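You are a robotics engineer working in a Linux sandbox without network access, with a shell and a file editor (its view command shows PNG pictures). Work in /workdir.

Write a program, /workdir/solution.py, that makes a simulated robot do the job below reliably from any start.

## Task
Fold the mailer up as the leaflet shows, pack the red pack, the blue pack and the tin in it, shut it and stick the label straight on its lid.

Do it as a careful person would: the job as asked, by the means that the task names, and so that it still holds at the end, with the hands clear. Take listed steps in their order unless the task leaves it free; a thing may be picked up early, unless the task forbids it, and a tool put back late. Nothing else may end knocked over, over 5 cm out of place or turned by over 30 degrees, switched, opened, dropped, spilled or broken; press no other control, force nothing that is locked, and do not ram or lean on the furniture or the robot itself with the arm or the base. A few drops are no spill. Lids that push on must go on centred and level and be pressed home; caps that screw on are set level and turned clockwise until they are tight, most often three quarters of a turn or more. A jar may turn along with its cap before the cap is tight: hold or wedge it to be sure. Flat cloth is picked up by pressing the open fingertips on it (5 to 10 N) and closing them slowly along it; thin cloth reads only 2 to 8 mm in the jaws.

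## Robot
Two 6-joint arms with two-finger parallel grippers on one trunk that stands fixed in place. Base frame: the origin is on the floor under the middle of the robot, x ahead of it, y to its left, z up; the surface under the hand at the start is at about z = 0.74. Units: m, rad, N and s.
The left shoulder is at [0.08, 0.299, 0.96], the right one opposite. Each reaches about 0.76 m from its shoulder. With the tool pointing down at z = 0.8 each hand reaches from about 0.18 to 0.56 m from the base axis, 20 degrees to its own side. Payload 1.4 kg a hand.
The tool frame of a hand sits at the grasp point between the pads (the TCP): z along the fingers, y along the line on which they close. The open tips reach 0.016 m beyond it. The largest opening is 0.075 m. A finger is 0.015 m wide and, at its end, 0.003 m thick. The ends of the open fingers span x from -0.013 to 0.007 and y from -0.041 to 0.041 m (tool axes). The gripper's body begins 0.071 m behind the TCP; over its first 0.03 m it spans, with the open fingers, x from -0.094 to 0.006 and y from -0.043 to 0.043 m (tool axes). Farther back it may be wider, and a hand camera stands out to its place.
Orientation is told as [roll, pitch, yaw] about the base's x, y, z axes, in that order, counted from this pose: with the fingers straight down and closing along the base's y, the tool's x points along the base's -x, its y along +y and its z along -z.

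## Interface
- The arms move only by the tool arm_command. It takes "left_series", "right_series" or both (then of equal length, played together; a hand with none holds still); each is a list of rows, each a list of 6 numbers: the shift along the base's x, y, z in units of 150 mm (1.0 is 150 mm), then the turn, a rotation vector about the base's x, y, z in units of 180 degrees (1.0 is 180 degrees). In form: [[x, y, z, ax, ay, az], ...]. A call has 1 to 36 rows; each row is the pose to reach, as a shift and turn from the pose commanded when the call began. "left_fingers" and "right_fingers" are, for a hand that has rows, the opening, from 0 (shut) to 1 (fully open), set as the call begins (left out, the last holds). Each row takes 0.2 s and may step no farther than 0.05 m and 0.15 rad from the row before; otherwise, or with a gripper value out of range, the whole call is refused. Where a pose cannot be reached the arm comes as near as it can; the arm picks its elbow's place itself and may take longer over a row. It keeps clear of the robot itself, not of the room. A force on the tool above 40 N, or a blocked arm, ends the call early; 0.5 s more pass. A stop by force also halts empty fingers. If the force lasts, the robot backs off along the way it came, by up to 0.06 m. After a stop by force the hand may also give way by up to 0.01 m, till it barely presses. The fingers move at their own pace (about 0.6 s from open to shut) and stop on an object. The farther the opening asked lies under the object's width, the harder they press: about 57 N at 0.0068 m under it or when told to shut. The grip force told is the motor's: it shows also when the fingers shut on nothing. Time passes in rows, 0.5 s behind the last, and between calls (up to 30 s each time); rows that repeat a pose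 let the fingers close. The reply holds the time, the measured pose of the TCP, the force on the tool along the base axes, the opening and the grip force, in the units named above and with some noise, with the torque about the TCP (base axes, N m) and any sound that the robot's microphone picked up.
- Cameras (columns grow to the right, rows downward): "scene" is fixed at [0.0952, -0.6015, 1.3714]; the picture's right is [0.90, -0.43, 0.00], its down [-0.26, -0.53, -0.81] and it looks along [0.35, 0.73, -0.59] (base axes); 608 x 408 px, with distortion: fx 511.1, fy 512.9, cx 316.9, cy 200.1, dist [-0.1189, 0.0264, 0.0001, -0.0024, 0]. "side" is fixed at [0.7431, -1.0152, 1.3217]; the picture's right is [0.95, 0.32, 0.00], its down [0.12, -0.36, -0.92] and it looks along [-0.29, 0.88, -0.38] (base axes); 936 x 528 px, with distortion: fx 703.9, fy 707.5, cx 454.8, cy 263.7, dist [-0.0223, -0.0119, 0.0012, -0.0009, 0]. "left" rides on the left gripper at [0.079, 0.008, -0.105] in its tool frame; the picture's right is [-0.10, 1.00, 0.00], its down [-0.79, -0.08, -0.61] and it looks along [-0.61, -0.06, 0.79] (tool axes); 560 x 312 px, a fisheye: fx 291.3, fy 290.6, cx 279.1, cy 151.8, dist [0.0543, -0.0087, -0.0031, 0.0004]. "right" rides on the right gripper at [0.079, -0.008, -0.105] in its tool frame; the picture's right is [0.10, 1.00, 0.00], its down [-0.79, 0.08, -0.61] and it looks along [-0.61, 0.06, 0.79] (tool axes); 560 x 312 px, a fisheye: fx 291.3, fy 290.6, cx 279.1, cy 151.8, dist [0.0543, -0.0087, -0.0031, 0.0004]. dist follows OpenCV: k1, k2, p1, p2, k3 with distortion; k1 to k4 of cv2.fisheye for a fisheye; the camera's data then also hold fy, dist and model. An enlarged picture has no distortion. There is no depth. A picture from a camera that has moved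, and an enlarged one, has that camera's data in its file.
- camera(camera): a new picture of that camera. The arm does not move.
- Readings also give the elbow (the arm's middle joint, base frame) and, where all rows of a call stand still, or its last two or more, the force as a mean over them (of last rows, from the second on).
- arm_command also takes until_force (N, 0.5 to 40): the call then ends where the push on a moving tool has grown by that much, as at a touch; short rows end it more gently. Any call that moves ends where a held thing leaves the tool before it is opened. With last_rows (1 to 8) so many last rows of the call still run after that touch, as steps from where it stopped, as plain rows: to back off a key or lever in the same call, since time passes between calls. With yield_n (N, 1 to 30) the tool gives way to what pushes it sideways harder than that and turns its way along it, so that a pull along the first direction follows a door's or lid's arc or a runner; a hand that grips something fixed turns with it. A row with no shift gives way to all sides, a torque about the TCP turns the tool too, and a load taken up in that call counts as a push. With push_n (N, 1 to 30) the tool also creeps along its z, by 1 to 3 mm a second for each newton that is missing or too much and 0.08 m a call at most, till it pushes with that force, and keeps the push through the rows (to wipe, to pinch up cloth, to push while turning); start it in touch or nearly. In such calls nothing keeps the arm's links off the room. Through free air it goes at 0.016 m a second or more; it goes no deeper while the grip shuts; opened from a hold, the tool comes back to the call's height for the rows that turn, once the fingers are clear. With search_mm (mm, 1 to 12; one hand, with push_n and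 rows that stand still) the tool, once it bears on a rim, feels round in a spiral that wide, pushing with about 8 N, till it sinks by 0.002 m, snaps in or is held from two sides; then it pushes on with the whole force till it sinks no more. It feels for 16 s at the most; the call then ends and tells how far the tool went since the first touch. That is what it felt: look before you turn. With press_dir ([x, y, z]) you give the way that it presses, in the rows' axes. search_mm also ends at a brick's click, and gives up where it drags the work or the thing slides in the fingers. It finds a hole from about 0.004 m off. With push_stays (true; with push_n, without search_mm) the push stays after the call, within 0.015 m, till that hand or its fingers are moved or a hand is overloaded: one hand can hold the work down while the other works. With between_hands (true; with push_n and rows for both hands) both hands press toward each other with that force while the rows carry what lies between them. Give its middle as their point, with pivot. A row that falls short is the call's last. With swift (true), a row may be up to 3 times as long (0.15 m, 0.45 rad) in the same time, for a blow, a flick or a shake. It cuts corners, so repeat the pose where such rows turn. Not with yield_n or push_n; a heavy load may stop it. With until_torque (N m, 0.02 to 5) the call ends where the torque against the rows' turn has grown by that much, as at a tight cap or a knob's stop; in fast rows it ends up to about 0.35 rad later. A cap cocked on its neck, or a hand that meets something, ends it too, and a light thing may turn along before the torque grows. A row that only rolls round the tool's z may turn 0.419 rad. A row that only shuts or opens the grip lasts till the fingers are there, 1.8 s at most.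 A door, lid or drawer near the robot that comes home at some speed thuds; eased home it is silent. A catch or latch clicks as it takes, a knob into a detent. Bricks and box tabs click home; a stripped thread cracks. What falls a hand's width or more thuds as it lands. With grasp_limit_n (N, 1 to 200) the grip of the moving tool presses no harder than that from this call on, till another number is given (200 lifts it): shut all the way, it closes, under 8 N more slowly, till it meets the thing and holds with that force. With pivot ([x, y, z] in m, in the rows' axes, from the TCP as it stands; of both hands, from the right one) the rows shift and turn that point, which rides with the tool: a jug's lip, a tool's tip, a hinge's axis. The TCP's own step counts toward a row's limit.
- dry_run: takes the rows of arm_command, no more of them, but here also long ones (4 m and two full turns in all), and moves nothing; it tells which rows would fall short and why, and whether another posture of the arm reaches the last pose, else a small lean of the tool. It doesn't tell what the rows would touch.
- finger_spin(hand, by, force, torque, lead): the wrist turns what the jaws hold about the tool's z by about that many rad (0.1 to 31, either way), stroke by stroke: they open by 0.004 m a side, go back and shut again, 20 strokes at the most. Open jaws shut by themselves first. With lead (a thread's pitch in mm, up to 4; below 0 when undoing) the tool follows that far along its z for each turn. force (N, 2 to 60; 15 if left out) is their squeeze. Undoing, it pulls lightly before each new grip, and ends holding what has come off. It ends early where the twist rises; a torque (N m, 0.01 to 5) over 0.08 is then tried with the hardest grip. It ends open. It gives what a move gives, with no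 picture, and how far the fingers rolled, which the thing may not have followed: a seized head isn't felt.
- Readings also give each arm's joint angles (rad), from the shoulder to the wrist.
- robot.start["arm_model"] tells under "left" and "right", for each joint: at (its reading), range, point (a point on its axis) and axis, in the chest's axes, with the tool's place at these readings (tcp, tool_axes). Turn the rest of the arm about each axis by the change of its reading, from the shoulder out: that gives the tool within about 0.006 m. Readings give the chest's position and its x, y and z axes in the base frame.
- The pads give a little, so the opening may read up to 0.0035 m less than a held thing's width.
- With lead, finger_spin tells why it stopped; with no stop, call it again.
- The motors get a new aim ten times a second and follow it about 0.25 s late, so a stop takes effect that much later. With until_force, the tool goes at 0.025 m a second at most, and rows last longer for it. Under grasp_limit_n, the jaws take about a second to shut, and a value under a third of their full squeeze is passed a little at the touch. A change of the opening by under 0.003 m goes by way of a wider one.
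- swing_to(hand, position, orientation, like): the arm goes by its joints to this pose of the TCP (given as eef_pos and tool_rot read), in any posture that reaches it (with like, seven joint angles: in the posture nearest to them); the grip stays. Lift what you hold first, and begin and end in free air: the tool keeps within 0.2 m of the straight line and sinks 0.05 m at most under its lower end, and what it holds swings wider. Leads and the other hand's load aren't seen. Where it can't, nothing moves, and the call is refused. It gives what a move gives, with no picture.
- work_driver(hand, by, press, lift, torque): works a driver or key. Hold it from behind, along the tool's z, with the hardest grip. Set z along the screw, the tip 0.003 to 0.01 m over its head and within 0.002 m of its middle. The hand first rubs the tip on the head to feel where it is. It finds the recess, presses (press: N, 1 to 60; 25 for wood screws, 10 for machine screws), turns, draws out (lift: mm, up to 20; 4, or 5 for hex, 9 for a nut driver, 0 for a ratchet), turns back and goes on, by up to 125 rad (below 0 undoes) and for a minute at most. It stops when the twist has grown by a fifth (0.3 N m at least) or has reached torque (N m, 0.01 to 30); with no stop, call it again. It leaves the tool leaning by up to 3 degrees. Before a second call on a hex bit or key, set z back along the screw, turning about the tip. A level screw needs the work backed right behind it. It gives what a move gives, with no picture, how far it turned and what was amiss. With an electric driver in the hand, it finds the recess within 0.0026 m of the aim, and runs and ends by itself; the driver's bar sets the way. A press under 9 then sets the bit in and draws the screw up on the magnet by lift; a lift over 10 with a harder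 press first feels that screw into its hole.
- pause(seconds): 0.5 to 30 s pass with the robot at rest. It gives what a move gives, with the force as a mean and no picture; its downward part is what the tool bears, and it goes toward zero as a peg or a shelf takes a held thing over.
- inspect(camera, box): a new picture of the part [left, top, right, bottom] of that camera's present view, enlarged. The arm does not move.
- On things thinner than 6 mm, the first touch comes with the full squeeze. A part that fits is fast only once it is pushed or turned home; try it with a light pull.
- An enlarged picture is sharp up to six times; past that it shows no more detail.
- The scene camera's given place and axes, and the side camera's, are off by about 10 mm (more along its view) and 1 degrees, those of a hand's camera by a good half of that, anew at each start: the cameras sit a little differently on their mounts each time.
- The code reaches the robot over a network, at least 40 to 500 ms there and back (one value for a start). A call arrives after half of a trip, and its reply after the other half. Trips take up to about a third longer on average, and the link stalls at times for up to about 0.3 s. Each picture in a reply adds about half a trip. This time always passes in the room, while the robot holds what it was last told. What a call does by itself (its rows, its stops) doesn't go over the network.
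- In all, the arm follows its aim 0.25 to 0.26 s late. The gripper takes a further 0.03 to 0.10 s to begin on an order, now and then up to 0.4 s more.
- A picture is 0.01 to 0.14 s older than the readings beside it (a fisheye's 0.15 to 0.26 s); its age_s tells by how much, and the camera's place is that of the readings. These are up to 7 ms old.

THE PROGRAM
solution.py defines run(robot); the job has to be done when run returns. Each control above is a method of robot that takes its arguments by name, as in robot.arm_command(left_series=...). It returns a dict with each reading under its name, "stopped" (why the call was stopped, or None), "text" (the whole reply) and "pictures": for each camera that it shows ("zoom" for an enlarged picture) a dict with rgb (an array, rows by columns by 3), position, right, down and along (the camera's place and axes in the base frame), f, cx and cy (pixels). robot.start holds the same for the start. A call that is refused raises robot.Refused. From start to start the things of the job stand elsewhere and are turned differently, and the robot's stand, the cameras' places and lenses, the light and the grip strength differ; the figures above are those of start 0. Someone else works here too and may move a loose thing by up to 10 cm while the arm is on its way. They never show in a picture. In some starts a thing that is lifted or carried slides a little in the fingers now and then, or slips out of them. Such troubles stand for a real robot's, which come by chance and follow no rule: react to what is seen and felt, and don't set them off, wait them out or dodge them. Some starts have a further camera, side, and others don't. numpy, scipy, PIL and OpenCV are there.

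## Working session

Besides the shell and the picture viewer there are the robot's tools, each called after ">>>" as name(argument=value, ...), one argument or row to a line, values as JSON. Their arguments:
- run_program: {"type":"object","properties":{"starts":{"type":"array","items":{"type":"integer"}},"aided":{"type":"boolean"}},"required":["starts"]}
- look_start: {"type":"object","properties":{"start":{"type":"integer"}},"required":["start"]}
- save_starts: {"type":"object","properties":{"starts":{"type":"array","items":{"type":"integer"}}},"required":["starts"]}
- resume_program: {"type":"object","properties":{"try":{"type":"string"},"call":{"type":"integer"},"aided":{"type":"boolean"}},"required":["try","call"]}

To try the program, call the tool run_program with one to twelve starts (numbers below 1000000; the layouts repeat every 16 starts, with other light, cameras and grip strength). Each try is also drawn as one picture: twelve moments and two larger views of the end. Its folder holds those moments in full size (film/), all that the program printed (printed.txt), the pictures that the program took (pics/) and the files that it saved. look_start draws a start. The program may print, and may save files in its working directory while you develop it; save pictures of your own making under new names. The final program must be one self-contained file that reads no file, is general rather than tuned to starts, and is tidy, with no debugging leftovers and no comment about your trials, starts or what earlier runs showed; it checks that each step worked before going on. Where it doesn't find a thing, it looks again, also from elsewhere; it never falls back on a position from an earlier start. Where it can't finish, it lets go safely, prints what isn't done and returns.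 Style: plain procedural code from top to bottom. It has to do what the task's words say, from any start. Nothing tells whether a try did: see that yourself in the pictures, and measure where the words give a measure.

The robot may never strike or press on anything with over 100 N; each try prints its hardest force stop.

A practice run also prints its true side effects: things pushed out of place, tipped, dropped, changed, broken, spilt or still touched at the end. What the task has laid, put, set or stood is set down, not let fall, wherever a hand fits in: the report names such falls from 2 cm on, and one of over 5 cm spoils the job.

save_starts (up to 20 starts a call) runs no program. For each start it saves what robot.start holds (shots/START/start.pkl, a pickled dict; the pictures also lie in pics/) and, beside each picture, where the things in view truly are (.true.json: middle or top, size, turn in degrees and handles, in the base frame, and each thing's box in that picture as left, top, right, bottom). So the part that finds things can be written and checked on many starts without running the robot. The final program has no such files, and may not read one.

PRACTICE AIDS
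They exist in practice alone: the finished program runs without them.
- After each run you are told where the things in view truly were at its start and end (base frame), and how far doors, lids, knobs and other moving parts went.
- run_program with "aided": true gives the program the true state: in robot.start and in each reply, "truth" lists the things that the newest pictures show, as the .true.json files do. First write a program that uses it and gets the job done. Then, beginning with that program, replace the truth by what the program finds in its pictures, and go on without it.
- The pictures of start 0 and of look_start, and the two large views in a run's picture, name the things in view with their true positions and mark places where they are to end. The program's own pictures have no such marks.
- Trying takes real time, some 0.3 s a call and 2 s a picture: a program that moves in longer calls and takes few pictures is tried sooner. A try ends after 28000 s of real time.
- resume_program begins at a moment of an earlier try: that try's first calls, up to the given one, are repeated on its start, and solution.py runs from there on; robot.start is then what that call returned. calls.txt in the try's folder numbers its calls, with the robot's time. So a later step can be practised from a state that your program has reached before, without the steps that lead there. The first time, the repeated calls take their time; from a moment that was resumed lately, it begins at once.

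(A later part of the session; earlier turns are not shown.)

```bash
cd /workdir && cat src/c_calib.py; cat dev/load.py; cat devsol; cat build
```

```text
# ---------------------------------------------------------------- calibration

def side_of(hand):
    return 1 if hand == 'left' else -1


def other(hand):
    return 'right' if hand == 'left' else 'left'


def park(hand):
    go(hand, pose(rz(-20 * side_of(hand)) @ DOWN, [0.3, 0.33 * side_of(hand), 0.96]))


def find_blank():
    """The blank's rough pose from a fixed camera, or failing that from a hand's."""
    for camera in [c for c in ('scene', 'side') if c in S['robot'].start['pictures']] + list(HANDS):
        box, share = match_blank(look(camera))
        if share > 0.5:
            return box
    raise Trouble('the flat mailer was not found')


def survey_poses(hand, count):
    """Poses of widely different postures, well above all things, from which the hand's camera sees much of the blank."""
    s, rng = side_of(hand), np.random.default_rng(0)
    goals = np.array([pose(rz(-s * rng.uniform(-50, 130)) @ ry(rng.uniform(-40, 25)) @ rx(rng.uniform(-45, 45)) @ DOWN,
                           [rng.uniform(0.27, 0.5), s * rng.uniform(-0.08, 0.26), TABLE + rng.uniform(0.11, 0.15)])
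                      for _ in range(500)])
    q, room = solve(hand, goals)
    picture, rim = S['robot'].start['pictures'][hand], app(S['box'], RIM[RIM_FREE])
    pixels = np.array([project(picture, rim, goal @ S[hand]['mount']) for goal in goals])
    free = (room > 0.12) & (q[:, 2] < 2.2) & (least_clearance(hand, q) > 0.02)
    best = np.argsort(-(in_view(picture, pixels, 15) & (pixels[..., 1] < 230)).mean(1) - free)[:90]
    postures, chosen = [S[hand]['aim']], []
    for _ in range(count):
        chosen.append(best[np.linalg.norm((q[best, None] - postures) * [2, 1, 1, 1, 1.5, 0.7], axis=2).min(1).argmax()])
        postures.append(q[chosen[-1]])
    return goals[sorted(chosen, key=lambda i: q[i, 5])]


def fingertip_pixels(hand, pictures):
    """Where the open fingers' near corners stand in the hand's pictures."""
    gray = np.percentile([smooth(p).mean(2) for p in pictures], 60, axis=0).astype(np.float32)
    corners = np.array([[0.005, s * (pictures[0]['widths'][hand] / 2 + 0.0012), 0] for s in (-1, 1)])
    pixels = []
    for x0, y0 in np.int32(project(pictures[0], corners, S[hand]['mount'])) - 30:
        window = cv2.resize(gray[y0:y0 + 65, x0:x0 + 60], None, fx=4, fy=4, interpolation=cv2.INTER_CUBIC)
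        level = 0.6 * np.percentile(window[-30:], 10) + 0.4 * np.median(window[:60])
        labels = cv2.connectedComponents(np.uint8(window < level))[1]
        rows, columns = np.nonzero(labels == np.bincount(labels[-1], minlength=2)[1:].argmax() + 1)
        pixels.append([x0 + columns[rows < rows.min() + 12].mean() / 4 - 0.375, y0 + rows.min() / 4 - 0.5])
    return corners, np.array(pixels)


def set_errors(hand, x):
    """Put 25 error values into the arm's model: base, joint offsets, sag, camera mount and fingertips."""
    arm = S[hand]
    arm['base'] = nudge(x[:6], arm['point'][0])
    arm['offset'], arm['sag'] = x[6:12], np.r_[0, x[12:16], 0]
    arm['tip'] = shift(TIP + x[22:25])
    arm['mount'] = nudge(x[16:22], arm['told mount'][:3, 3]) @ arm['told mount']


def fit_arms():
    """Fit both arms' errors, and the blank's place, to all sightings of it."""
    spread = np.r_[[0.004] * 3, [0.012] * 3, np.radians([0.7, 0.7, 1, 2, 2, 2.5]), np.radians([0.05, 0.08, 0.3, 0.5]),
                   [0.005] * 3, [0.007] * 3, [0.001] * 3]
    usual = np.r_[np.zeros(12), np.radians([0.03, 0.12, 0.5, 0.9]), np.zeros(9)]
    spot = spot_of(S['box'])

    def misses(x):
        S['box'], out = lying(*(spot + x[50:] * [0.02, 0.02, 3])), [x[:50], 0.2 * x[50:]]
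        for hand, errors in zip(HANDS, x[:50].reshape(2, 25)):
            set_errors(hand, usual + errors * spread)
            arm = S[hand]
            q, seen_from, weights = map(np.array, zip(*arm['sightings']))
            off = between(S['box'] @ seen_from, tip_pose(arm, q) @ arm['mount'])
            out.append((weights @ off[..., None]).ravel())
            corners, pixels = arm['fingertips']
            out.append((project(S['robot'].start['pictures'][hand], corners, arm['mount']) - pixels).ravel() / 0.3)
        return np.concatenate(out)
    fit = least_squares(misses, np.zeros(53), max_nfev=4)
    misses(least_squares(misses, fit.x, loss='soft_l1', f_scale=2.0, max_nfev=4).x)
    print('   arms rms', np.sqrt(np.mean(fit.fun ** 2)).round(2))  #DEV


def circle_blank(hand):
    """Take pictures of the blank from all sides with a hand's camera."""
    arm, pictures = S[hand], []
    arm['sightings'] = []
    park(other(hand))
    for T in survey_poses(hand, 8):
        go(hand, T, 0.075)
        keep_still()
        pictures.append(look(hand))
        C, weights, support = sight_blank(pictures[-1], S['box'], (36, 18, 8, 4, 2))
        print(support, end=' ')  #DEV
        if support > 70:
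            arm['sightings'].append((joints(hand), inv(S['box']) @ C, weights))
    if len(arm['sightings']) < 5:
        raise Trouble(f'the {hand} camera saw too little of the flat mailer')
    arm['fingertips'] = fingertip_pixels(hand, pictures)
    return pictures


def survey():
    """Use the flat blank as a target to learn where the hands and cameras truly are, and map the table."""
    S.update(gains={}, things={'unknown': (shift([0.6, 0, TABLE]), np.array([0.45, 0.6, FEEDER - TABLE]))})
    set_wall(0.43)
    S['box'] = find_blank()
    pictures = circle_blank('left') + circle_blank('right')
    stand_by('right')
    scene = look('scene')
    box, share = match_blank(scene)
    if share > 0.5 and np.linalg.norm(spot_of(inv(S['box']) @ box) / [0.015, 0.015, 8]) > 1:
        raise Trouble('the mailer was moved while it was measured')
    keep('survey', pictures + [scene])  #DEV
    learn(pictures, scene)


def learn(pictures, scene):
    fit_arms()
    for picture in pictures:
        hand = picture['camera']
        picture['pose'] = tip_pose(S[hand], picture['joints'][hand]) @ S[hand]['mount']
    scene['pose'] = S['fixed']['scene'] = sight_blank(scene, S['box'], (18, 8, 4, 2))[0]
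    pictures, inside = pictures + [scene], app(S['box'], RIM - 0.012 * RIM_NORMAL)[None]
    for camera in ('scene', *HANDS):
        views = [plan_view(picture, inside) for picture in pictures if picture['camera'] == camera]
        S['gains'][camera] = CARD / np.median(np.concatenate([rgb[seen] for rgb, seen in views]), 0)
    del S['things']['unknown']
    spot_wares(pictures)
    label = spot_label(pictures)
    set_label(search('right', 'label', spot_label) if label is None else label)
    map_table(pictures, scene)


def find_wares():
    go('left', pose(DOWN, [0.37, 0.28, TABLE + 0.2]), 0.075)
    keep_still()
    pictures = [look('left')]
    fingers({'left': 0})
    pictures.append(look('left'))
    keep('wares', pictures)  #DEV
    find_wall(pictures[-1])
    spot_wares(pictures)
    for name in set(WARES) - set(S['things']):
        set_ware(name, search('left', name, lambda pictures: spot_ware(name, pictures)))


def begin(robot):
    S.clear()
    S.update(robot=robot, reply=robot.start, fixed={}, gains={}, angles={}, things={}, sounds='',
             locked=set(), packed=set(), holder=None, attempt=0)
    for hand in HANDS:
        S[hand] = make_arm(robot.start, hand)
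import glob,pickle,time,json,os,sys
for _f in sorted(glob.glob('/workdir/src/[a-z]_*.py')): exec(compile(open(_f).read(),_f,'exec'))
np.set_printoptions(precision=2,suppress=True,linewidth=170)
def save(f,a): cv2.imwrite(f,np.ascontiguousarray(a[...,::-1]) if a.ndim==3 else a)
def tile(ims,n):
    h=max(i.shape[0] for i in ims);w=max(i.shape[1] for i in ims)
    W=np.zeros((h*((len(ims)+n-1)//n),w*n,3),np.uint8)
    for k,i in enumerate(ims): W[k//n*h:k//n*h+i.shape[0],k%n*w:k%n*w+i.shape[1]]=i if i.ndim==3 else i[...,None]
    return W
NAMES={'front':'front wall','back':'back wall','lid':'lid','tuck':'tuck flap'}
for _n,_s in(('L','left'),('R','right')):
    for _k,_l in(('front ear','front ear'),('back ear','back ear'),('outer','outer wall'),('top','wall top'),('inner','inner wall'),('wing','lid wing')): NAMES[_k+' '+_n]=_s+' '+_l
def truth_state(tr):
    T={t['name']:t for t in tr or []}; m=T.get('mailer')
    ang={k:T['mailer '+v]['now'] for k,v in NAMES.items() if 'mailer '+v in T}
    if m is None: return None,ang
    a=m['yaw']+90;U=rz(a)[:,0]
    for w,e in(('back',1),('front',-1)):
        for n,k in(('left',1),('right',-1)):
            for p in(w+' ear',)+(('lid wing',) if e>0 else()):
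                t=T.get(f'mailer {n} {p}')
                if t and w not in ang: x=np.array(t['axis'])*k*e;ang[w]=np.degrees(np.arctan2(x[2],e*x@U))-(ang.get('lid',0) if 'wing' in p else 0)
    if 'outer L' in ang and 'outer R' in ang:
        d=np.subtract(T['mailer left outer wall']['pivot'],T['mailer right outer wall']['pivot']); a+=np.clip(wrap(np.degrees(np.arctan2(-d[0],d[1]))-a),-.4,.4)
    return lying(m['centre'][0],m['centre'][1],a),ang
def shot(i):
    T={}
    for f in glob.glob(f'/workdir/shots/{i}/pics/*.true.json'): T.update({t['name']:t for t in json.load(open(f))['things']})
    return pickle.load(open(f'/workdir/shots/{i}/start.pkl','rb')),T
def draw(p,box,ang,C=None,col=(0,255,0),img=None):
    im=p['rgb'].copy() if img is None else img; F=panel_frames(box,ang)
    for i,n in enumerate(PANELS):
        uv=project(p,app(F[n],RIM[RIM_PANEL==i]),C); uv=np.int32(uv[in_view(p,uv,0)]+.5); im[uv[:,1],uv[:,0]]=col
    return im
class Counter:
    def __init__(s,robot,n=0,start=None): s.r=robot;s.n=n;s.start=start or robot.start;s.Refused=robot.Refused;s.truth=robot.start.get('truth')
    def __getattr__(s,k):
        def f(**kw):
            s.n+=1; r=getattr(s.r,k)(**kw); s.truth=r.get('truth') or s.truth
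            ex={a:b for a,b in r.items() if not a.startswith(('left_','right_','chest','left joints','right joints')) and a not in('text','time','truth','pictures','taken','stops so far') and not a.startswith('stopped in') and b}
            if ex and k!='inspect': print('   [call %d]'%s.n,ex)
            return r
        return f
LOG=[];T0=time.time()
def mark(name):
    d={k:v for k,v in S.items() if k!='robot'}; pickle.dump((d,S['robot'].n,S['robot'].start),open(f'state_{name}.pkl','wb'))
    print(f"MARK {name} call {S['robot'].n} t={S['reply']['time']} real={time.time()-T0:.0f}",flush=True)
class Fake:
    start={};Refused=Exception
def restore(robot,run,name):
    d,n,start=pickle.load(open(glob.glob(f'/workdir/runs/{run}*/state_{name}.pkl')[0],'rb')); S.clear();S.update(d); S['robot']=Counter(robot or Fake,n,start)
    for h in HANDS: S[h].setdefault('push',np.zeros(3));S[h].setdefault('adrift',False);S[h].setdefault('load',np.zeros((0,4)))
    S.setdefault('things',{});S.setdefault('wall',.485);S['sounds']='';S['attempt']=0
def tell(tag='',keys=None):
    M,a=truth_state(S['robot'].truth)
    m=[t for t in S['robot'].truth or [] if t['name']=='mailer']
    print(tag,'' if M is None else 'box d(%.0f %.0f %.1f) z%.0f tilt %s'%(*(app(inv(S['box']),M[:3,3])[:2]*1000),wrap(heading(M)-heading(S['box'])),m[0]['centre'][2]*1000,m[0]['tilt']),
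      {k:round(v) for k,v in a.items() if (abs(v)>0.6 if keys is None else k in keys)},flush=True)
def tip(h):
    B=inv(S['box']); return '%s at %s aim %s F %s'%(h[0],(app(B,where(h)[:3,3])*1000).round(1),(app(B,aimed(h)[:3,3])*1000).round(0),(B[:3,:3]@S['reply'][h+'_ft_force']).round(0))
FILM=[]
def snap(at=(0,0,30),rad=0.13,cam='scene',tag=''):
    p=dict(S['robot'].start['pictures'][cam]);p['pose']=camera_pose(p);P=app(S['box'],np.array(at)/1000)
    c=project(p,P); s=rad*p['f']/app(inv(p['pose']),P)[2]; H,W=p['rgb'].shape[:2]
    im=S['robot'].inspect(camera=cam,box=[int(max(0,c[0]-s)),int(max(0,c[1]-s)),int(min(W,c[0]+s)),int(min(H,c[1]+s))])['pictures']['zoom']['rgb']
    film(im,tag)
def film(im,tag=''):
    im=cv2.resize(im,(600,int(600*im.shape[0]/im.shape[1])),interpolation=cv2.INTER_AREA); cv2.putText(im,f'{len(FILM)} {tag}',(4,18),0,0.6,(255,0,0),2); FILM.append(im)
    k=(len(FILM)-1)//12; save(f'/workdir/tmp/film{k}.jpg',tile(FILM[12*k:],3));save(f'myfilm{k}.jpg',tile(FILM[12*k:],3))
def true_box():
    """dev: follow the box by truth, keeping the calibration's gauge"""
    M,a=truth_state(S['robot'].truth)
    if M is None: print('no truth');return
    if 'gauge' not in S: S['gauge']=S['box']@inv(M)
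    S['box']=S['gauge']@M
import threading
def watchdog(seconds):
    def bark(): print('WATCHDOG',flush=True); os._exit(3)
    t=threading.Timer(seconds,bark); t.daemon=True; t.start()
watchdog(globals().get("LIMIT",int(os.environ.get("LIMIT",600))))
def true_things(tr):
    for t in tr or []:
        if t['name'] in('red pack','blue pack','tin'): S['things'][t['name']]=(pose(rz(t['yaw']),t['centre']),np.array(t['size'])/2)
        if t['name']=='label' and 'feeder' not in S['things']: S['things']['feeder']=(pose(rz(wrap(t['yaw']+90,180)),t['centre'])@shift([.03,0,-.0375]),np.array([.072,.06,.039]))
def true_angles():
    S['angles'].update(truth_state(S['robot'].truth)[1])

WORST={};STEP=['']
def monitor():
    """dev: record the least clearances of all tracks"""
    plain=send
    def f(tracks,*a,**k):
        for h,t in tracks.items():
            t=np.array(t);c=clearances(h,t,S[h]['opening'],S['angles']);r=S[h]['range']
            c['room']=np.minimum(t-r[:,0],r[:,1]-t).min(1)*.0573
            bl=arm_balls(h,t,S[h]['opening']);bl=(bl[0][:,:-10],bl[1][:-10]);del c['things'],c['mailer'],c['table'],c['body']
            c.update({n:block_gap(bl,b) for n,b in dict(S['things'],mast=MAST).items() if STEP[0] not in('aside','pack')})
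            for n in c:
                key=(STEP[0]+" "+h[0],n);WORST[key]=min(WORST.get(key,99),c[n].min()*1000)
        return plain(tracks,*a,**k)
    globals()['send']=f
def step(name): STEP[0]=name
def worst():
    lim=dict(things=10,pedestal=3,partner=3,room=2)
    print('  tight:',' '.join(f'{k[0]}/{k[1]}={v:.0f}' for k,v in WORST.items() if v<lim.get(k[1],8)));WORST.clear()
class Ideal:
    Refused=Exception;truth=None;n=0
    def __init__(s,start): s.start=start;s.t=0
    def arm_command(s,**k):
        s.t+=.8+.2*len(k.get('left_series',k.get('right_series')));s.n+=1
        r=dict(s.start,stopped=None,heard='click',time=round(s.t,1))
        for h in HANDS:
            T=chain(S[h],S[h]['aim'])[0];r[h+'_eef_pos']=T[:3,3];r[h+'_tool_rot']=Rotation.from_matrix(T[:3,:3]@DOWN).as_euler('xyz')
            r[h+'_joint angles']=np.insert(S[h]['aim'],2,0);r[h+'_ft_force']=-S[h]['push'];r[h+'_width']=max(.002,S[h]['opening'])
        return r
    def pause(s,seconds): s.t+=seconds;return S['reply']
def offline(box,layout=None):
    st,T=shot(layout or 0);begin(Ideal(st));S['box']=lying(*box) if box else truth_state(T.values())[0]
    g=globals()
    for n in 'tell snap mark look locate peek troubled judge_packed spot_label keep judge_thing'.split(): g[n]=lambda *a,**k:None
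    def obs(hands=HANDS):
        hands=[h for h in hands if h!=S['holder']]
        for h in hands: stand_by(h)
        fingers({h:.075 for h in hands});S['robot'].t+=2
    S['wall']=.49;g.update(observe=lambda *a:obs(*a) or [0],is_folded=lambda e,p:S['angles'].get(e,0)>45,holds=lambda n:True,is_inside=lambda n,p:True,pinch=lambda h:fingers({h:0}),fit_label=lambda p,place,*a:(place,99))
    if layout is not None: true_room(layout);true_label(layout)
    park('left');stand_by('right')
BOXES=[(.35,.0,0),(.36,.12,-12),(.36,-.1,12),(.43,.1,10),(.43,-.08,-12),(.352,.043,16),(.38,0,-15)]

def dev(robot,run,name):
    restore(robot,run,name);monitor()
def quiet(): print(' '*2500+'.',flush=True)


EDGE=[.19,.19,.19,.17,.30,.20,.17,.27,.29,.335,.22,.23,.23,.34,.23,.23]
FOOT=[.66,.62,.66,.615,.78,.68,.615,.75,.76,.81,.68,.70,.70,.82,.72,.69]
WALLY=np.array([.43,.432,.432,.483,.531,.432,.483,.48,.48,.435,.483,.483,.483,.48,.48,.432])+.0115
def true_room(i):
    true_things(shot(i)[1].values());S['things']['tin'][0][:3,:3]=np.eye(3);S['edge']=EDGE[i]
    set_wall(WALLY[i]);S['things'].update(leaflet=(shift([FOOT[i]+.2,.1,.8]),np.array([.2,.25,.15])))

def peek(tag,hand='right'):
    P=where(hand)[:3,3] if tag!='end' else app(S['box'],[0,0,.06]);film(look(hand)['rgb'],tag);l=[t for t in S['robot'].truth or [] if t['name']=='label']
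    snap(app(inv(S['box']),P)*1000,.09,'side',tag);print('  ',tag,tip(hand),'w%.1f'%(S['reply'][hand+'_width']*1000),[{k:v for k,v in t.items() if k not in('name','box')} for t in l])
def true_label(i):
    l=shot(i)[1]['label'];S['label']=S.get('gauge',np.eye(4))@pose(rz(wrap(l['yaw']+90,180)),l['centre'])

def start_pictures(i):
    """dev: a start's pictures, placed on the true blank"""
    st,T=shot(i);begin(Ideal(st));S['box']=truth_state(T.values())[0];Ideal.camera=lambda s,camera:s.start
    P=[look(c) for c in('scene','left','right')]
    for p in P:
        unhidden(p);p['pose'],_,p['support']=sight_blank(p,S['box'],(36,18,8,4,2) if p['camera']!='scene' else (18,8,4,2))
    return P,T
FITS=[]
def show_fit(views,bodies,share):
    for v in views:
        im=np.uint8(np.clip(v['rgb']*np.where(v['clear']>0,1,.5)[...,None],0,255));im[...,2]=np.where(v['shown']>127,0,im[...,2])
        im[cv2.morphologyEx(silhouette(v,bodies),cv2.MORPH_GRADIENT,np.ones((2,2)))>0]=(0,0,255)
        im=np.ascontiguousarray(im.transpose(1,0,2));cv2.putText(im,'%d %.2f'%(len(FITS),share),(4,16),0,.55,(255,0,0),2);FITS.append(im)
LEAST=-1;KEPT=[0];SHADOW=False
def keep(tag,pictures):
    KEPT[0]+=1;P=[{k:v for k,v in p.items() if k not in('smooth','unhidden')} for p in pictures]
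    pickle.dump((tag,STEP[0],P,{k:v for k,v in S.items() if k!='robot'},S['robot'].truth,S['robot'].start if tag=='survey' else None),open('kept_%03d.pkl'%S['robot'].n,'wb'))
def judge():
    M,a=truth_state(S['robot'].truth);A=S['angles'];names=[n for n in A if n not in S['locked']]
    if M is None: print('OBS',STEP[0],spot_of(S['box'])*[1000,1000,1],'%.2f'%S['share'],{n:round(A[n]) for n in names});return
    d=spot_of(inv(S.get('gauge',np.eye(4))@M)@S['box'])*[1000,1000,1]
    print('OBS',S['robot'].n,STEP[0],'err',d.round(1),'%.2f'%S['share'],' '.join(f"{n.replace(' ear ','E').replace(' ','')}={A[n]:.0f}/{a.get(n,np.nan):.0f}" for n in names),flush=True)
    if SHADOW and np.linalg.norm(d/[6,6,3])>1: print('   SUBSTITUTED');true_box()
def judge_thing(name):
    for t in S['robot'].truth or []:
        if t['name']==name: print('   seen',name,wrap(spot_of(inv(S.get('gauge',np.eye(4))@pose(rz((t['yaw']+90*(name=='label'))*(name!='tin')),t['centre']))@(S['label'] if name=='label' else S['things'][name][0]))*[1000,1000,1],180).round(1))
def judge_packed():
    print('   packed',[(t['name'],(app(inv(S['box'])@S.get('gauge',np.eye(4)),t['centre'])*1000).round(),round(wrap(t['yaw']-heading(S['box']),180)),t.get('tilt')) for t in S['robot'].truth or [] if t['name'] in WARES])
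def troubled():
    print('   at',STEP[0],'call',S['robot'].n,tip('left'),tip('right'));tell('   ');snap(rad=.2,tag=STEP[0])
    TROUBLES.append(STEP[0])
    if len(TROUBLES)>globals().get('MAXT',3): worst();quiet();quiet();raise SystemExit
TROUBLES=[]
def full(robot):
    begin(Counter(robot));monitor();step('survey')
    try:
        if persist(survey,[]):
            M=truth_state(robot.start.get('truth'))[0]
            if M is not None: S['gauge']=S['box']@inv(M);print('gauge',spot_of(inv(M)@S['box'])*[1000,1000,1]);S['robot'].truth=robot.start['truth'];judge_thing('label')
            print('edge',S['edge'],'foot',S['things']['leaflet'][0][0,3]-.2);work_through(STEPS[1:globals().get('UPTO',99)])
    except SystemExit: return
    except Exception: import traceback;print(traceback.format_exc())
    worst();quiet();quiet()

def kept(run,n):
    tag,st,P,d,tr,start=pickle.load(open(glob.glob(f'/workdir/runs/{run}*/kept_{n:03d}.pkl')[0],'rb'));S.clear();S.update(d);S['robot']=Ideal(start or {});S.setdefault('wall',.485);S['robot'].truth=tr;S['robot'].n=n;step(st);return P
#!/bin/bash
printf "LIMIT=${1:-2400}\nexec(open('/workdir/dev/load.py').read())\nMAXT=${2:-2}\ndef run(robot): full(robot)\n" > /workdir/solution.py
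#!/usr/bin/env python3
import glob,re
s='\n\n'.join(open(f).read().strip('\n')+'\n' for f in sorted(glob.glob('/workdir/src/[a-z]_*.py')))
s=''.join(l for l in s.splitlines(True) if '#DEV' not in l)
open('/workdir/solution.py','w').write(re.sub(r'\n{4,}','\n\n\n',s));compile(s,'solution.py','exec');print(len(s.splitlines()),'lines')
```

```bash
cd /workdir && ls runs/076_start17 runs/076_start17/pics | head -80; cat runs/076_start17/pics/001*.json | head -50; ls shots
```

```text
runs/076_start17:
calls.txt
film
film.png
myfilm0.jpg
pics
printed.txt
solution.py

runs/076_start17/pics:
000_left.json
000_left.png
000_right.json
000_right.png
000_scene.json
000_scene.png
000_side.json
000_side.png
001_scene.json
001_scene.png
006_left.json
006_left.png
010_left.json
010_left.png
014_left.json
014_left.png
018_left.json
018_left.png
021_left.json
021_left.png
025_left.json
025_left.png
028_left.json
028_left.png
032_left.json
032_left.png
033_zoom.json
033_zoom.png
040_scene.json
040_scene.png
045_left.json
045_left.png
049_left.json
049_left.png
053_left.json
053_left.png
057_left.json
057_left.png
060_left.json
060_left.png
064_left.json
064_left.png
067_left.json
067_left.png
071_left.json
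071_left.png
072_zoom.json
072_zoom.png
078_scene.json
078_scene.png
083_left.json
083_left.png
087_left.json
087_left.png
091_left.json
091_left.png
094_left.json
094_left.png
098_left.json
098_left.png
101_left.json
101_left.png
105_left.json
105_left.png
108_left.json
108_left.png
109_zoom.json
109_zoom.png
115_scene.json
115_scene.png
{"position": [0.1007, -1.3145, 1.8422], "right": [0.9891, -0.1474, 0.0], "down": [-0.0899, -0.6031, -0.7926], "along": [0.1168, 0.7839, -0.6098], "f": 511.1, "cx": 316.9, "cy": 200.1, "fy": 512.9, "dist": [-0.1189, 0.0264, 0.0001, -0.0024, 0], "model": "radial", "age_s": 0.089}0
1
10
11
12
13
14
15
2
3
4
5
6
7
8
9
```

```bash
cd /workdir && cat src/g_sides.py; ./log 900 076_start20 | grep "ear r\|wedge\|roll\|pinched" | cut -c1-260
```

```text
# ---------------------------------------------------------------- the ears and the side walls

SIDE = ('front ear', 'back ear', 'outer', 'top', 'inner')
EAR_LEANS = {
    'front': {-22: (45, -14, 8), 30: (45, -14, 8), 60: (45, -14, 8), 90: (55, -8, 8), 120: (60, -6, 16), 140: (60, -6, 24),
              160: (60, 0, 36)},
    'back': {-22: (0, -5, 41), 30: (0, -4, 44), 60: (0, -22, 43), 90: (0, -38, 39), 120: (-30, -38, 22), 140: (-60, -38, 24),
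             160: (-75, -38, 24)}}


def ear_path(hand, wall):
    ear, u = f'{wall} ear {letter(hand)}', 76 if wall == 'back' else -76
    path = [against(hand, ear, {'front': 89, 'back': 89, ear: a}, (u, 127), lean, np.interp(a, [-22, 30, 90, 160], [0, 1.6, 0.9, 1.3]))
            for a, lean in EAR_LEANS[wall].items()]
    return [shift(way(hand, 0, 0.02, 0.005)) @ path[0][0]] + path


def nudge_path(hand):
    """A finger behind a wing nudges the back wall upright, so that its ears lie low."""
    path = [against(hand, 'wing ' + letter(hand), {'back': a}, (175, 112), (-25, back, 45))[0]
            for a, back in ((min(S['angles']['back'], 84) - 12, -10), (96, 0), (78, -8))]
    aside = shift(way(hand, 0, 0.03, 0))
    return [aside @ path[0], *path, aside @ path[2]]


def front_grip(hand, angle=90):
    """Jaws astride the front wall from above."""
    return carried('front', {'front': angle - 90}, 'floor') @ at(hand, -56.5, 44, 27, -90, 0, 35)


def wedge_path(hand):
    """The shut fingers get under the side wall and push it upright."""
    return [(at(hand, -10, v, w, 0, -22, out), way(hand, 0, *force))
            for v, w, out, force in ((232, 9, 32, (0, 0)), (200, 8, 34, (0, 0)), (192, 32, 35, (-0.5, 1.4)), (173, 60, 40, (-1, 1.2)),
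                                     (148, 82, 42, (-1.3, 0.8)), (120, 93, 42, (-2, 0.5)))]


def roll_path(hand, drop=0):
    """The open hand rolls over the wall's top: the inner finger takes the inner wall down, the outer one backs it."""
    return [(at(hand, -10, v, w, 0, -22, out) @ shift([0, opening / 2 * side_of(hand), 0]), way(hand, 0, *force))
            for v, w, out, opening, force in ((92, 92 - drop, 40, 0.07, (-3, 0)), (73, 84 - drop, 35, 0.07, (-3, -2.5)),
                                              (61, 67 - drop, 24, 0.07, (-1.5, -4)), (61, 44, 10, 0.05, (0, -3)))]


def side_work(hand):
    nudging = [] if S['locked'] else nudge_path(hand)[:1]
    return ear_path(hand, 'front')[::7] + ear_path(hand, 'back')[::2] + nudging + wedge_path(hand)[:3:2] + roll_path(hand)[::3]


def fold_ear(hand, wall):
    step(wall + ' ear')  #DEV
    path = ear_path(hand, wall)
    go(hand, path[0], 0)
    move({hand: path[1:]}, speed=0.08, spin=0.8, wait=12)
    tell('  ear ' + tip(hand))  #DEV
    move({hand: [path[-2][0], raised(path[-3][0], 0.015), raised(path[-3][0], 0.055)]}, spin=0.9)
    S['angles'][f'{wall} ear {letter(hand)}'] = 92


def is_folded(ear, picture):
    """Whether an ear's dark cut edge is seen along the floor's side rather than beyond it."""
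    gray = np.log(np.float32(picture['rgb'][..., :2]).mean(2) + 8)
    dark = np.minimum(cv2.dilate(cv2.morphologyEx(gray, cv2.MORPH_BLACKHAT, np.ones((7, 7))), np.ones((5, 5))), 0.5)
    edge = RIM[(RIM_PANEL == list(PANELS).index(ear)) & (np.abs(RIM[:, :2]) > [0.095, 0.105]).all(1)]
    angles = np.arange(0, 111, 5)
    pixels = np.array([project(picture, app(panel_frames(S['box'], {**S['angles'], ear: a})[ear], edge)) for a in angles])
    scores = np.max([sample(dark, pixels + offset).mean(1) for offset in product((-3, 0, 3), repeat=2)], 0)
    print('   ear seen', ear, scores[angles >= 75].max().round(2), scores[angles < 60].max().round(2)) if S['angles'].get(ear, 0) > 45 else None  #DEV
    return S['angles'].get(ear, 0) > 45 and scores[angles >= 75].max() + 0.035 > scores[angles < 60].max()


def fold_ears(hand, picture):
    """Fold the ears of one side in, and again if they are not seen to stay there."""
    for again in range(3):
        walls = [wall for wall in ('back', 'front')
                 if S['angles'].get('outer ' + letter(hand), 0) < 25 and not is_folded(f'{wall} ear {letter(hand)}', picture)]
        if again and not walls:
            break
        for wall in walls:
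            fold_ear(hand, wall)
        if not S['locked']:
            right_back(hand)
        picture = observe()[0]


def press_down(hand, force):
    move({hand: [(aimed(hand), -force * UP)]})


def take_front(hand):
    step('take')  #DEV
    T = front_grip(hand, S['angles']['front'])
    go(hand, raised(T, 0.045), 0.04)
    move({hand: [T]}, speed=0.07)
    settle([hand], 0.002, 1)
    pinch(hand)
    S['holder'], S['angles']['front'] = hand, 90


def leave_front():
    hand, S['holder'] = S['holder'], None
    if hand:
        press_down(hand, 0)
        release(hand, 0.03, 0.05)


def bring(hand, work, helped=True):
    """Hold the mailer by its front wall, and slide it to where there is room for some work."""
    if S['holder'] == other(hand):
        leave_front()
        observe()
    if helped and not S['holder'] and not has_room({hand: [front_grip(hand)]}, -0.004):
        bring(other(hand), {hand: [front_grip(hand)]}, False)
        leave_front()
        observe()
    grip = front_grip(hand)
    place = best_plan({hand: [(S['angles'], {}, {hand: [grip]}), (S['angles'], {hand: [grip] * 2}, work)]})[1][1]
    if side_of(hand) * (S['box'][1, 3] - place[1]) > 0.02 or aimed(other(hand))[2, 3] < TABLE + 0.15:
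        stand_by(other(hand), lying(*place), 0)
    if not S['holder']:
        take_front(hand)
    carry(hand, [grip] * 4, place)


def right_back(hand):
    step('nudge')  #DEV
    path = nudge_path(hand)
    go(hand, path[0], 0)
    move({hand: path[1:3] + path[2:3] * 4 + path[3:]})
    S['angles']['back'] = 86


def roll_side(hand):
    """The holding hand tilts the mailer, so that the other gets under the side wall and can roll it over the ears."""
    step('side wedge')  #DEV
    outer, top, inner = (f'{name} {letter(hand)}' for name in ('outer', 'top', 'inner'))
    holder, grip, path = other(hand), aimed(other(hand)), wedge_path(hand)
    roll = roll_path(hand, 10 * (S['angles'].get(top, 0) + S['angles'].get(inner, 0) > 45))
    go(hand, path[0][0], 0)
    S['angles'].update({outer: 50, top: 45, inner: 45})
    tilt = nudge(np.r_[0, 0, 0, S['box'][:3, 0] * side_of(hand) * 0.1], at(holder, 0, 96, 0)[:3, 3])
    move({holder: [grip, tilt @ grip]})
    move({hand: path[1:2]}, speed=0.06)
    move({holder: [(grip, way(holder, 0, -2, -12))]})
    tell('  before wedge ' + tip(hand), [outer, top, inner])  #DEV
    move({hand: path[2:]})
    tell('  wedged ' + tip(hand), [outer, top, inner])  #DEV
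    step('side roll')  #DEV
    down = [(at(hand, -10, 84, 22, 0, -22), -3 * UP), (at(hand, -10, 86, 19, 0, -22), 0.5 * UP)]
    for opening, path in ((0.07, roll[:3]), (0.05, roll[3:]), (0.034, down)):
        S[hand]['opening'] = opening
        move({hand: path}, speed=0.055)
        tell('  roll ' + tip(hand), ['back', outer, top, inner])  #DEV
    if lag(hand)[2] > 0.02:
        raise Trouble(f'the {hand} wall did not roll over')


def seat_tabs(hand):
    """Squeeze the side wall's layers together and stroke them down, until the tabs are heard to click."""
    for opening in (0.0088, 0.008, 0.0096, 0.007, 0.0085, 0.005, 0.009):
        S[hand]['opening'] = opening
        move({hand: [at(hand, -10, 92.3, 24, 0, -22)] * 3 + [(at(hand, -10, 92.3, 14, 0, -22), -3 * UP)]}, speed=0.03)
        tell('  pinched %.1f ' % (S['reply'][hand + '_width'] * 1000) + tip(hand), ['top ' + letter(hand), 'inner ' + letter(hand)])  #DEV
        empty, S[hand]['opening'] = S['reply'][hand + '_width'] < 0.0075, 0.014
        move({hand: [aimed(hand)] * 2 + [at(hand, -10, 91, 26, 0, -22)]}, speed=0.05)
        if empty or 'click' in S['sounds']:
            break
    S['angles'].update({f'{name} {letter(hand)}': 90 for name in SIDE})
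    release(hand, 0.03, 0.06)


def close_side(hand):
    """Fold the ears in on one side, and roll the side wall over them until its tabs click into the floor."""
    step('side hold')  #DEV
    holder, (front_ear, back_ear, outer, top, inner) = other(hand), (f'{name} {letter(hand)}' for name in SIDE)
    bring(holder, {hand: side_work(hand) + ([front_grip(hand)] if hand == 'right' else pack_work()[hand])})
    press_down(holder, 8)
    picture = observe()[0]
    if S['angles'].get(outer, 0) < 78:
        S['sounds'] = ''
        fold_ears(hand, picture)
        mark('ears' + letter(hand))  #DEV
        roll_side(hand)
    else:
        go(hand, at(hand, -10, 84, 75, 0, -22), 0.044)
        move({hand: [at(hand, -10, 84, 22, 0, -22)]}, speed=0.06)
    seat_tabs(hand)
    leave_front()
    observe()
    if S['angles'][outer] < 78 or ('click' not in S['sounds'] and S['attempt'] < 2):
        raise Trouble(f'the {hand} wall did not lock')
    for name in ('front', front_ear, back_ear, outer, top, inner):
        S['angles'][name] = 90
        S['locked'].add(name)


 ear r at [42.8 -64.4 22.4] aim [40 -62 20] F [-2 -2 1] box d(-3 12 5.4) {front:90 back:76 feL:-2 beR:133 wing R:2}
 ear r at [-55.4 -76.2 9.9] aim [-38 -62 20] F [-3 -5 1] box d(-4 11 4.5) {front:90 back:75 feL:-2 top L:1 feR:39 beR:75}
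 ear r at [-39.7 -61.7 19.4] aim [-38 -62 20] F [-1 0 0] box d(-13 4 0.7) {front:90 back:86 feL:-2 top L:1 feR:162 beR:75}
 before wedge r at [-9.1 -205.6 6.3] aim [-10 -200 8] F [1 -3 1] box d(-17 8 -0.6) {outer R:8 top R:4 inner R:4}
 wedged r at [-11.9 -113.3 95.5] aim [-10 -120 93] F [-0 -1 -1] box d(-17 8 -0.5) {outer R:75 top R:7 inner R:6}
 roll r at [-13.2 -85.1 52.8] aim [-10 -93 53] F [-1 -1 3] box d(-17 8 -0.5) {back:80 top R:66 inner R:17}
 roll r at [-12.2 -80.3 39.3] aim [-10 -86 40] F [-2 1 2] box d(-17 8 -0.5) {back:81 outer R:88 top R:74 inner R:47}
 roll r at [-7.1 -81.3 23.6] aim [-10 -86 19] F [1 2 2] box d(-17 7 -0.6) {back:81 outer R:88 top R:75 inner R:74}
 pinched 9.4 r at [-7.5 -92.1 22.2] aim [-10 -92 14] F [0 -0 9] box d(-17 7 -0.6) {top R:69 inner R:111}
 pinched 8.4 r at [-7.6 -93.8 21.4] aim [-10 -92 14] F [-0 -1 10] box d(-18 6 -0.4) {top R:68 inner R:112}
 pinched 9.4 r at [-9.4 -94.2 17.4] aim [-10 -92 14] F [-1 -2 4] box d(-17 6 -0.4) {top R:69 inner R:111}
 pinched 9.1 r at [-8.1 -94.3 19.9] aim [-10 -92 14] F [1 0 10] box d(-17 5 -0.4) {top R:68 inner R:112}
 pinched 9.4 r at [-9.2 -94.6 19.5] aim [-10 -92 14] F [-1 -1 7] box d(-17 5 -0.5) {top R:68 inner R:112}
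 pinched 8.6 r at [-9.1 -93.9 19.6] aim [-10 -92 14] F [1 1 10] box d(-17 5 -0.5) {top R:68 inner R:112}
 pinched 9.1 r at [-10.1 -95.6 19.2] aim [-10 -92 14] F [-1 -1 8] box d(-17 5 -0.5) {top R:68 inner R:112}
OBS 248 side roll err [1.9 -3.3 0.8] 0.98 backEL=-6/-2 back=85/81 backER=90/80 frontEL=-4/-2 front=82/82 frontER=91/90 outerR=76/51 topR=90/40 innerR=90/67
 at side roll call 248 l at [-7.1 185.3 200.2] aim [-6 185 199] F [-1 -0 -1] r at [11.6 -180.8 198 ] aim [12 -181 199] F [-3 -0 -1]
OBS 253 side roll err [2 -0.1 0.8] 0.98 backEL=-6/-2 back=85/81 backER=91/80 frontEL=-3/-2 front=82/82 frontER=91/90 outerR=61/51 topR=100/40 innerR=97/67
 before wedge r at [-12.6 -199.9 5.6] aim [-10 -200 8] F [-1 -0 0] box d(-12 9 1.3) {outer R:49 top R:40 inner R:67}
 wedged r at [-13.4 -110 98 ] aim [-10 -120 93] F [-1 -2 -1] box d(-12 9 1.4) {outer R:49 top R:40 inner R:67}
 roll r at [-22 -93.5 28.4] aim [-10 -93 43] F [0 -2 -0] box d(-12 9 1.1) {outer R:49 top R:40 inner R:67 back:85}
 roll r at [-21.4 -93.2 24.7] aim [-10 -86 40] F [-1 -0 -1] box d(-11 9 1.4) {outer R:58 top R:18 back:83}
 roll r at [-21.4 -94 22 ] aim [-10 -86 19] F [-3 -3 5] box d(-11 9 1.4) {outer R:61 top R:23 back:83}
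 pinched 57.1 r at [-19.6 -95.7 22.2] aim [-10 -92 14] F [-3 -1 11] box d(-11 9 1.4) {top R:23 inner R:94}
 pinched 57.1 r at [-19.4 -95.6 22.1] aim [-10 -92 14] F [-3 -1 11] box d(-11 9 1.4) {top R:24 inner R:94}
 pinched 57.1 r at [-18.8 -95.7 22 ] aim [-10 -92 14] F [-3 -1 11] box d(-11 9 1.6) {top R:23 inner R:94}
 pinched 57.1 r at [-17.6 -95.8 21.9] aim [-10 -92 14] F [-3 -1 12] box d(-10 9 1.9) {top R:23 inner R:94}
 pinched 56.9 r at [-17.2 -95.9 22.2] aim [-10 -92 14] F [-2 -1 12] box d(-10 9 2.1) {top R:23 inner R:94}
 pinched 56.9 r at [-16.7 -95.6 22.3] aim [-10 -92 14] F [-1 -1 12] box d(-10 9 2.1) {top R:23 inner R:94}
 pinched 56.9 r at [-17.2 -95.8 21.9] aim [-10 -92 14] F [-2 -1 10] box d(-10 9 2.1) {top R:23 inner R:94}
OBS 301 side roll err [-21.7 -0 -23.6] 0.82 backEL=-7/nan back=93/81 backER=7/75 frontEL=-19/nan front=99/82 frontER=90/89 outerR=91/40 topR=90/17 innerR=90/66
 at side roll call 301 l at [352.4 79.4 200.4] aim [352 79 199] F [-0 -1 0] r at [20.8 -57.9 195.6] aim [20 -59 199] F [-1 1 0]
OBS 308 side roll err [1.2 -1.8 0.6] 0.97 backEL=-3/-2 back=86/81 backER=17/75 frontEL=-8/-2 front=96/82 frontER=90/nan outerR=92/nan topR=90/nan innerR=90/nan
```

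View /workdir/runs/076_start20/myfilm0.jpg

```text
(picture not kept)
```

```bash
cd /workdir && for r in runs/06[0-9]* runs/07[0-5]*; do if grep -q "pinched" $r/printed.txt; then echo "== $r"; grep "  roll \|pinched\|heard" $r/printed.txt | sed -e "s/box d.*tilt [0-9.]*//; s/aim.*F/F/; s/'//g; s/  */ /g" | cut -c1-130; fi; done | head -120
```

```text
== runs/066_start12
 pinched r at [ 110.4 -237.6 89.3] F [ 0. -1. 2.] w0.2 [{centre: [0.517, -0.235, 0.825], size: [0.06, 0.088, 0.0], yaw: -55.0, til
== runs/072_start0
 roll r at [-13.1 -72.4 63.9] F [-6. -3. 14.] {back: 83, outer R: 90, top R: 68, inner R: 13}
 pinched 11.3 r at [ -9.2 -87.6 59.1] F [-8. -4. 22.] {outer R: 90, top R: 89, inner R: 13}
 pinched 8.7 r at [ -7. -87.7 60.9] F [-7. -3. 23.] {outer R: 90, top R: 90, inner R: 5}
 pinched 12.2 r at [ -5.6 -87.7 57.7] F [-6. -2. 22.] {outer R: 90, top R: 99, inner R: 19}
 pinched 13.3 r at [ -1.8 -87.8 45.2] F [-3. -2. 16.] {outer R: 90, top R: 94, inner R: 66}
 pinched 12.8 r at [ -2.8 -86.9 29.6] F [-1. -1. 12.] {outer R: 90, top R: 73, inner R: 99}
 pinched 8.7 r at [ -4.8 -90.6 26. ] F [-1. -1. 9.] {outer R: 90, top R: 69, inner R: 111}
== runs/072_start10
 roll r at [-12.6 -78. 41.5] F [-2. -1. 2.] {back: 84, outer R: 88, top R: 91, inner R: 26}
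 pinched 9.2 r at [-10.5 -91.5 20. ] F [-2. -1. 7.] {outer R: 90, top R: 79, inner R: 102}
 [call 172] {heard: click, click}
 pinched 8.8 r at [ -9.4 -91.3 23.7] F [-1. 1. 10.] {outer R: 90, top R: 80, inner R: 100}
 roll l at [-13.8 78.9 41. ] F [-3. 2. 4.] {outer L: 90, top L: 99, inner L: 21, back: 89}
 [call 221] {heard: click, click}
 pinched 9.6 l at [-9.9 88.8 19.3] F [-2. -0. 10.] {outer L: 90, top L: 80, inner L: 100}
== runs/075_start16
 roll r at [-13.6 -82.3 51.9] F [-1. 0. 2.] {outer R: 90, top R: 71, inner R: 13, back: 85}
 roll r at [-13.4 -76.1 46.8] F [-3. -2. 5.] {back: 88, outer R: 90, top R: 88, inner R: 16}
 roll r at [ -9. -83.2 21.6] F [-2. 0. 2.] {back: 87, outer R: 89, top R: 98, inner R: 54}
 pinched 9.7 r at [ -7.4 -89.4 23.8] F [-2. 0. 12.] {top R: 70, inner R: 109}
 pinched 9.1 r at [-13.2 -90.9 20.2] F [-0. 1. 8.] {top R: 71, inner R: 110}
 pinched 9.5 r at [-11.9 -91. 10.4] F [0. 2. 3.] {top R: 77, inner R: 103}
 pinched 9.1 r at [-12.8 -91.9 20. ] F [-2. -1. 8.] {top R: 78, inner R: 102}
 [call 307] {heard: click, click}
 pinched 9.4 r at [-12.1 -92.2 17.6] F [-1. 1. 8.] {top R: 81, inner R: 100}
 roll l at [-12.1 87.2 53.3] F [-2. -0. 3.] {outer L: 90, top L: 69, inner L: 12, back: 88}
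 roll l at [-11. 83.2 40.9] F [-2. 1. 4.] {outer L: 85, top L: 81, inner L: 42, back: 88}
 roll l at [-8.2 79.4 21.7] F [-1. -0. 3.] {outer L: 89, top L: 98, inner L: 50, back: 88}
 [call 406] {heard: click, click, stops so far: 3}
 pinched 9.6 l at [-7.4 90. 21. ] F [-1. 0. 10.] {top L: 81, inner L: 100}
== runs/075_start24
 roll r at [-19.4 -97.6 43.2] F [-1. -1. 0.] {outer R: 0, top R: 29, inner R: -1, back: 82}
 roll r at [-17.9 -94. 29.2] F [-1. -2. 1.] {outer R: 0, top R: 29, inner R: -1, back: 77}
 roll r at [-12.1 -91.1 15. ] F [-0. -1. 1.] {back: 76, outer R: 0, top R: 29, inner R: -1}
 pinched 8.2 r at [-16.6 -98.4 5.4] F [-1. 0. 1.] {top R: 29, inner R: -1}
 pinched 8.3 r at [-17.4 -99.5 5.2] F [1. 2. 2.] {top R: 29, inner R: -1}
 pinched 10.2 r at [ -18.1 -100.1 4.8] F [-0. -1. 1.] {top R: 29, inner R: -1}
 pinched 6.6 r at [-17.3 -99.3 4.4] F [-1. 0. 2.] {top R: 29, inner R: -1}
 pinched 9.0 r at [-16.6 -99.4 4.8] F [0. 1. 1.] {top R: 29, inner R: -1}
 pinched 6.1 r at [-16.3 -98.3 5.6] F [1. 1. 1.] {top R: 29, inner R: -1}
 pinched 8.0 r at [-16.8 -99.6 5.1] F [-0. -0. 1.] {top R: 29, inner R: -1}
 roll r at [-20.7 -97.2 40.4] F [-0. -1. 0.] {back: 78, outer R: 0, top R: 30, inner R: 0}
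 roll r at [-17.8 -94.3 30.5] F [-1. -2. 0.] {back: 78, outer R: 0, top R: 30, inner R: 0}
 roll r at [ -13.3 -102.1 15.4] F [-1. -3. 1.] {back: 72, outer R: 0, top R: 30, inner R: 0}
 pinched 7.8 r at [ -16.6 -100.1 5.7] F [1. 1. 1.] {top R: 30, inner R: 0}
 pinched 7.7 r at [ -16.3 -100.5 5.3] F [0. 1. 1.] {top R: 30, inner R: 0}
 pinched 9.1 r at [ -16.4 -100.3 5.4] F [-0. 0. 1.] {top R: 30, inner R: 0}
 pinched 6.4 r at [ -16. -100.5 4.2] F [-2. -0. 1.] {top R: 30, inner R: 0}
 pinched 8.8 r at [-16.8 -99.2 4.7] F [ 0. -0. 2.] {top R: 30, inner R: 0}
 pinched 5.6 r at [ -17.2 -101.3 5.3] F [ 0. -0. 1.] {top R: 30, inner R: 0}
 pinched 9.1 r at [ -17. -100. 6.7] F [-0. -1. 0.] {top R: 30, inner R: 0}
 roll r at [ -15.8 -115.7 36. ] F [-2. -3. 1.] {outer R: 26, top R: 44, inner R: 2, back: 74}
 roll r at [ -17.6 -115.8 29.4] F [ 0. -3. 8.] {outer R: 36, top R: 51, inner R: -1, back: 74}
 roll r at [ -16.5 -112.5 34.9] F [-1. -0. 18.] {outer R: 48, top R: 54, inner R: -8, back: 74}
 pinched 11.4 r at [ -18.3 -128.6 36.1] F [-5. -9. 24.] {top R: 53, inner R: -1}
 pinched 14.2 r at [ -15.8 -132.1 30.9] F [-2. -7. 20.] {top R: 63, inner R: 1}
 pinched 12.2 r at [ -14.5 -129.3 33.7] F [-4. -9. 21.] {top R: 64, inner R: -1}
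 pinched 7.2 r at [ -12.1 -116.7 43.4] F [-4. -6. 26.] {top R: 41, inner R: -1}
 pinched 12.0 r at [ -11.8 -131.3 32.3] F [-1. -7. 20.] {top R: 69, inner R: -1}
 pinched 7.8 r at [ -12.5 -123.4 40.5] F [ -6. -10. 25.] {top R: 52, inner R: -4}
 pinched 12.6 r at [ -11.3 -132.2 30.8] F [-2. -7. 18.] {top R: 71, inner R: 0}
 roll r at [-12. -78.9 49.4] F [-2. -0. 4.] {outer R: 88, top R: 78, inner R: 10, back: 70}
 roll r at [-12.3 -73.1 55. ] F [-3. -3. 9.] {back: 71, outer R: 91, top R: 67, inner R: 25}
 roll r at [-11.1 -73.7 53.9] F [-5. -4. 18.] {back: 69, outer R: 92, top R: 15, inner R: 91}
```

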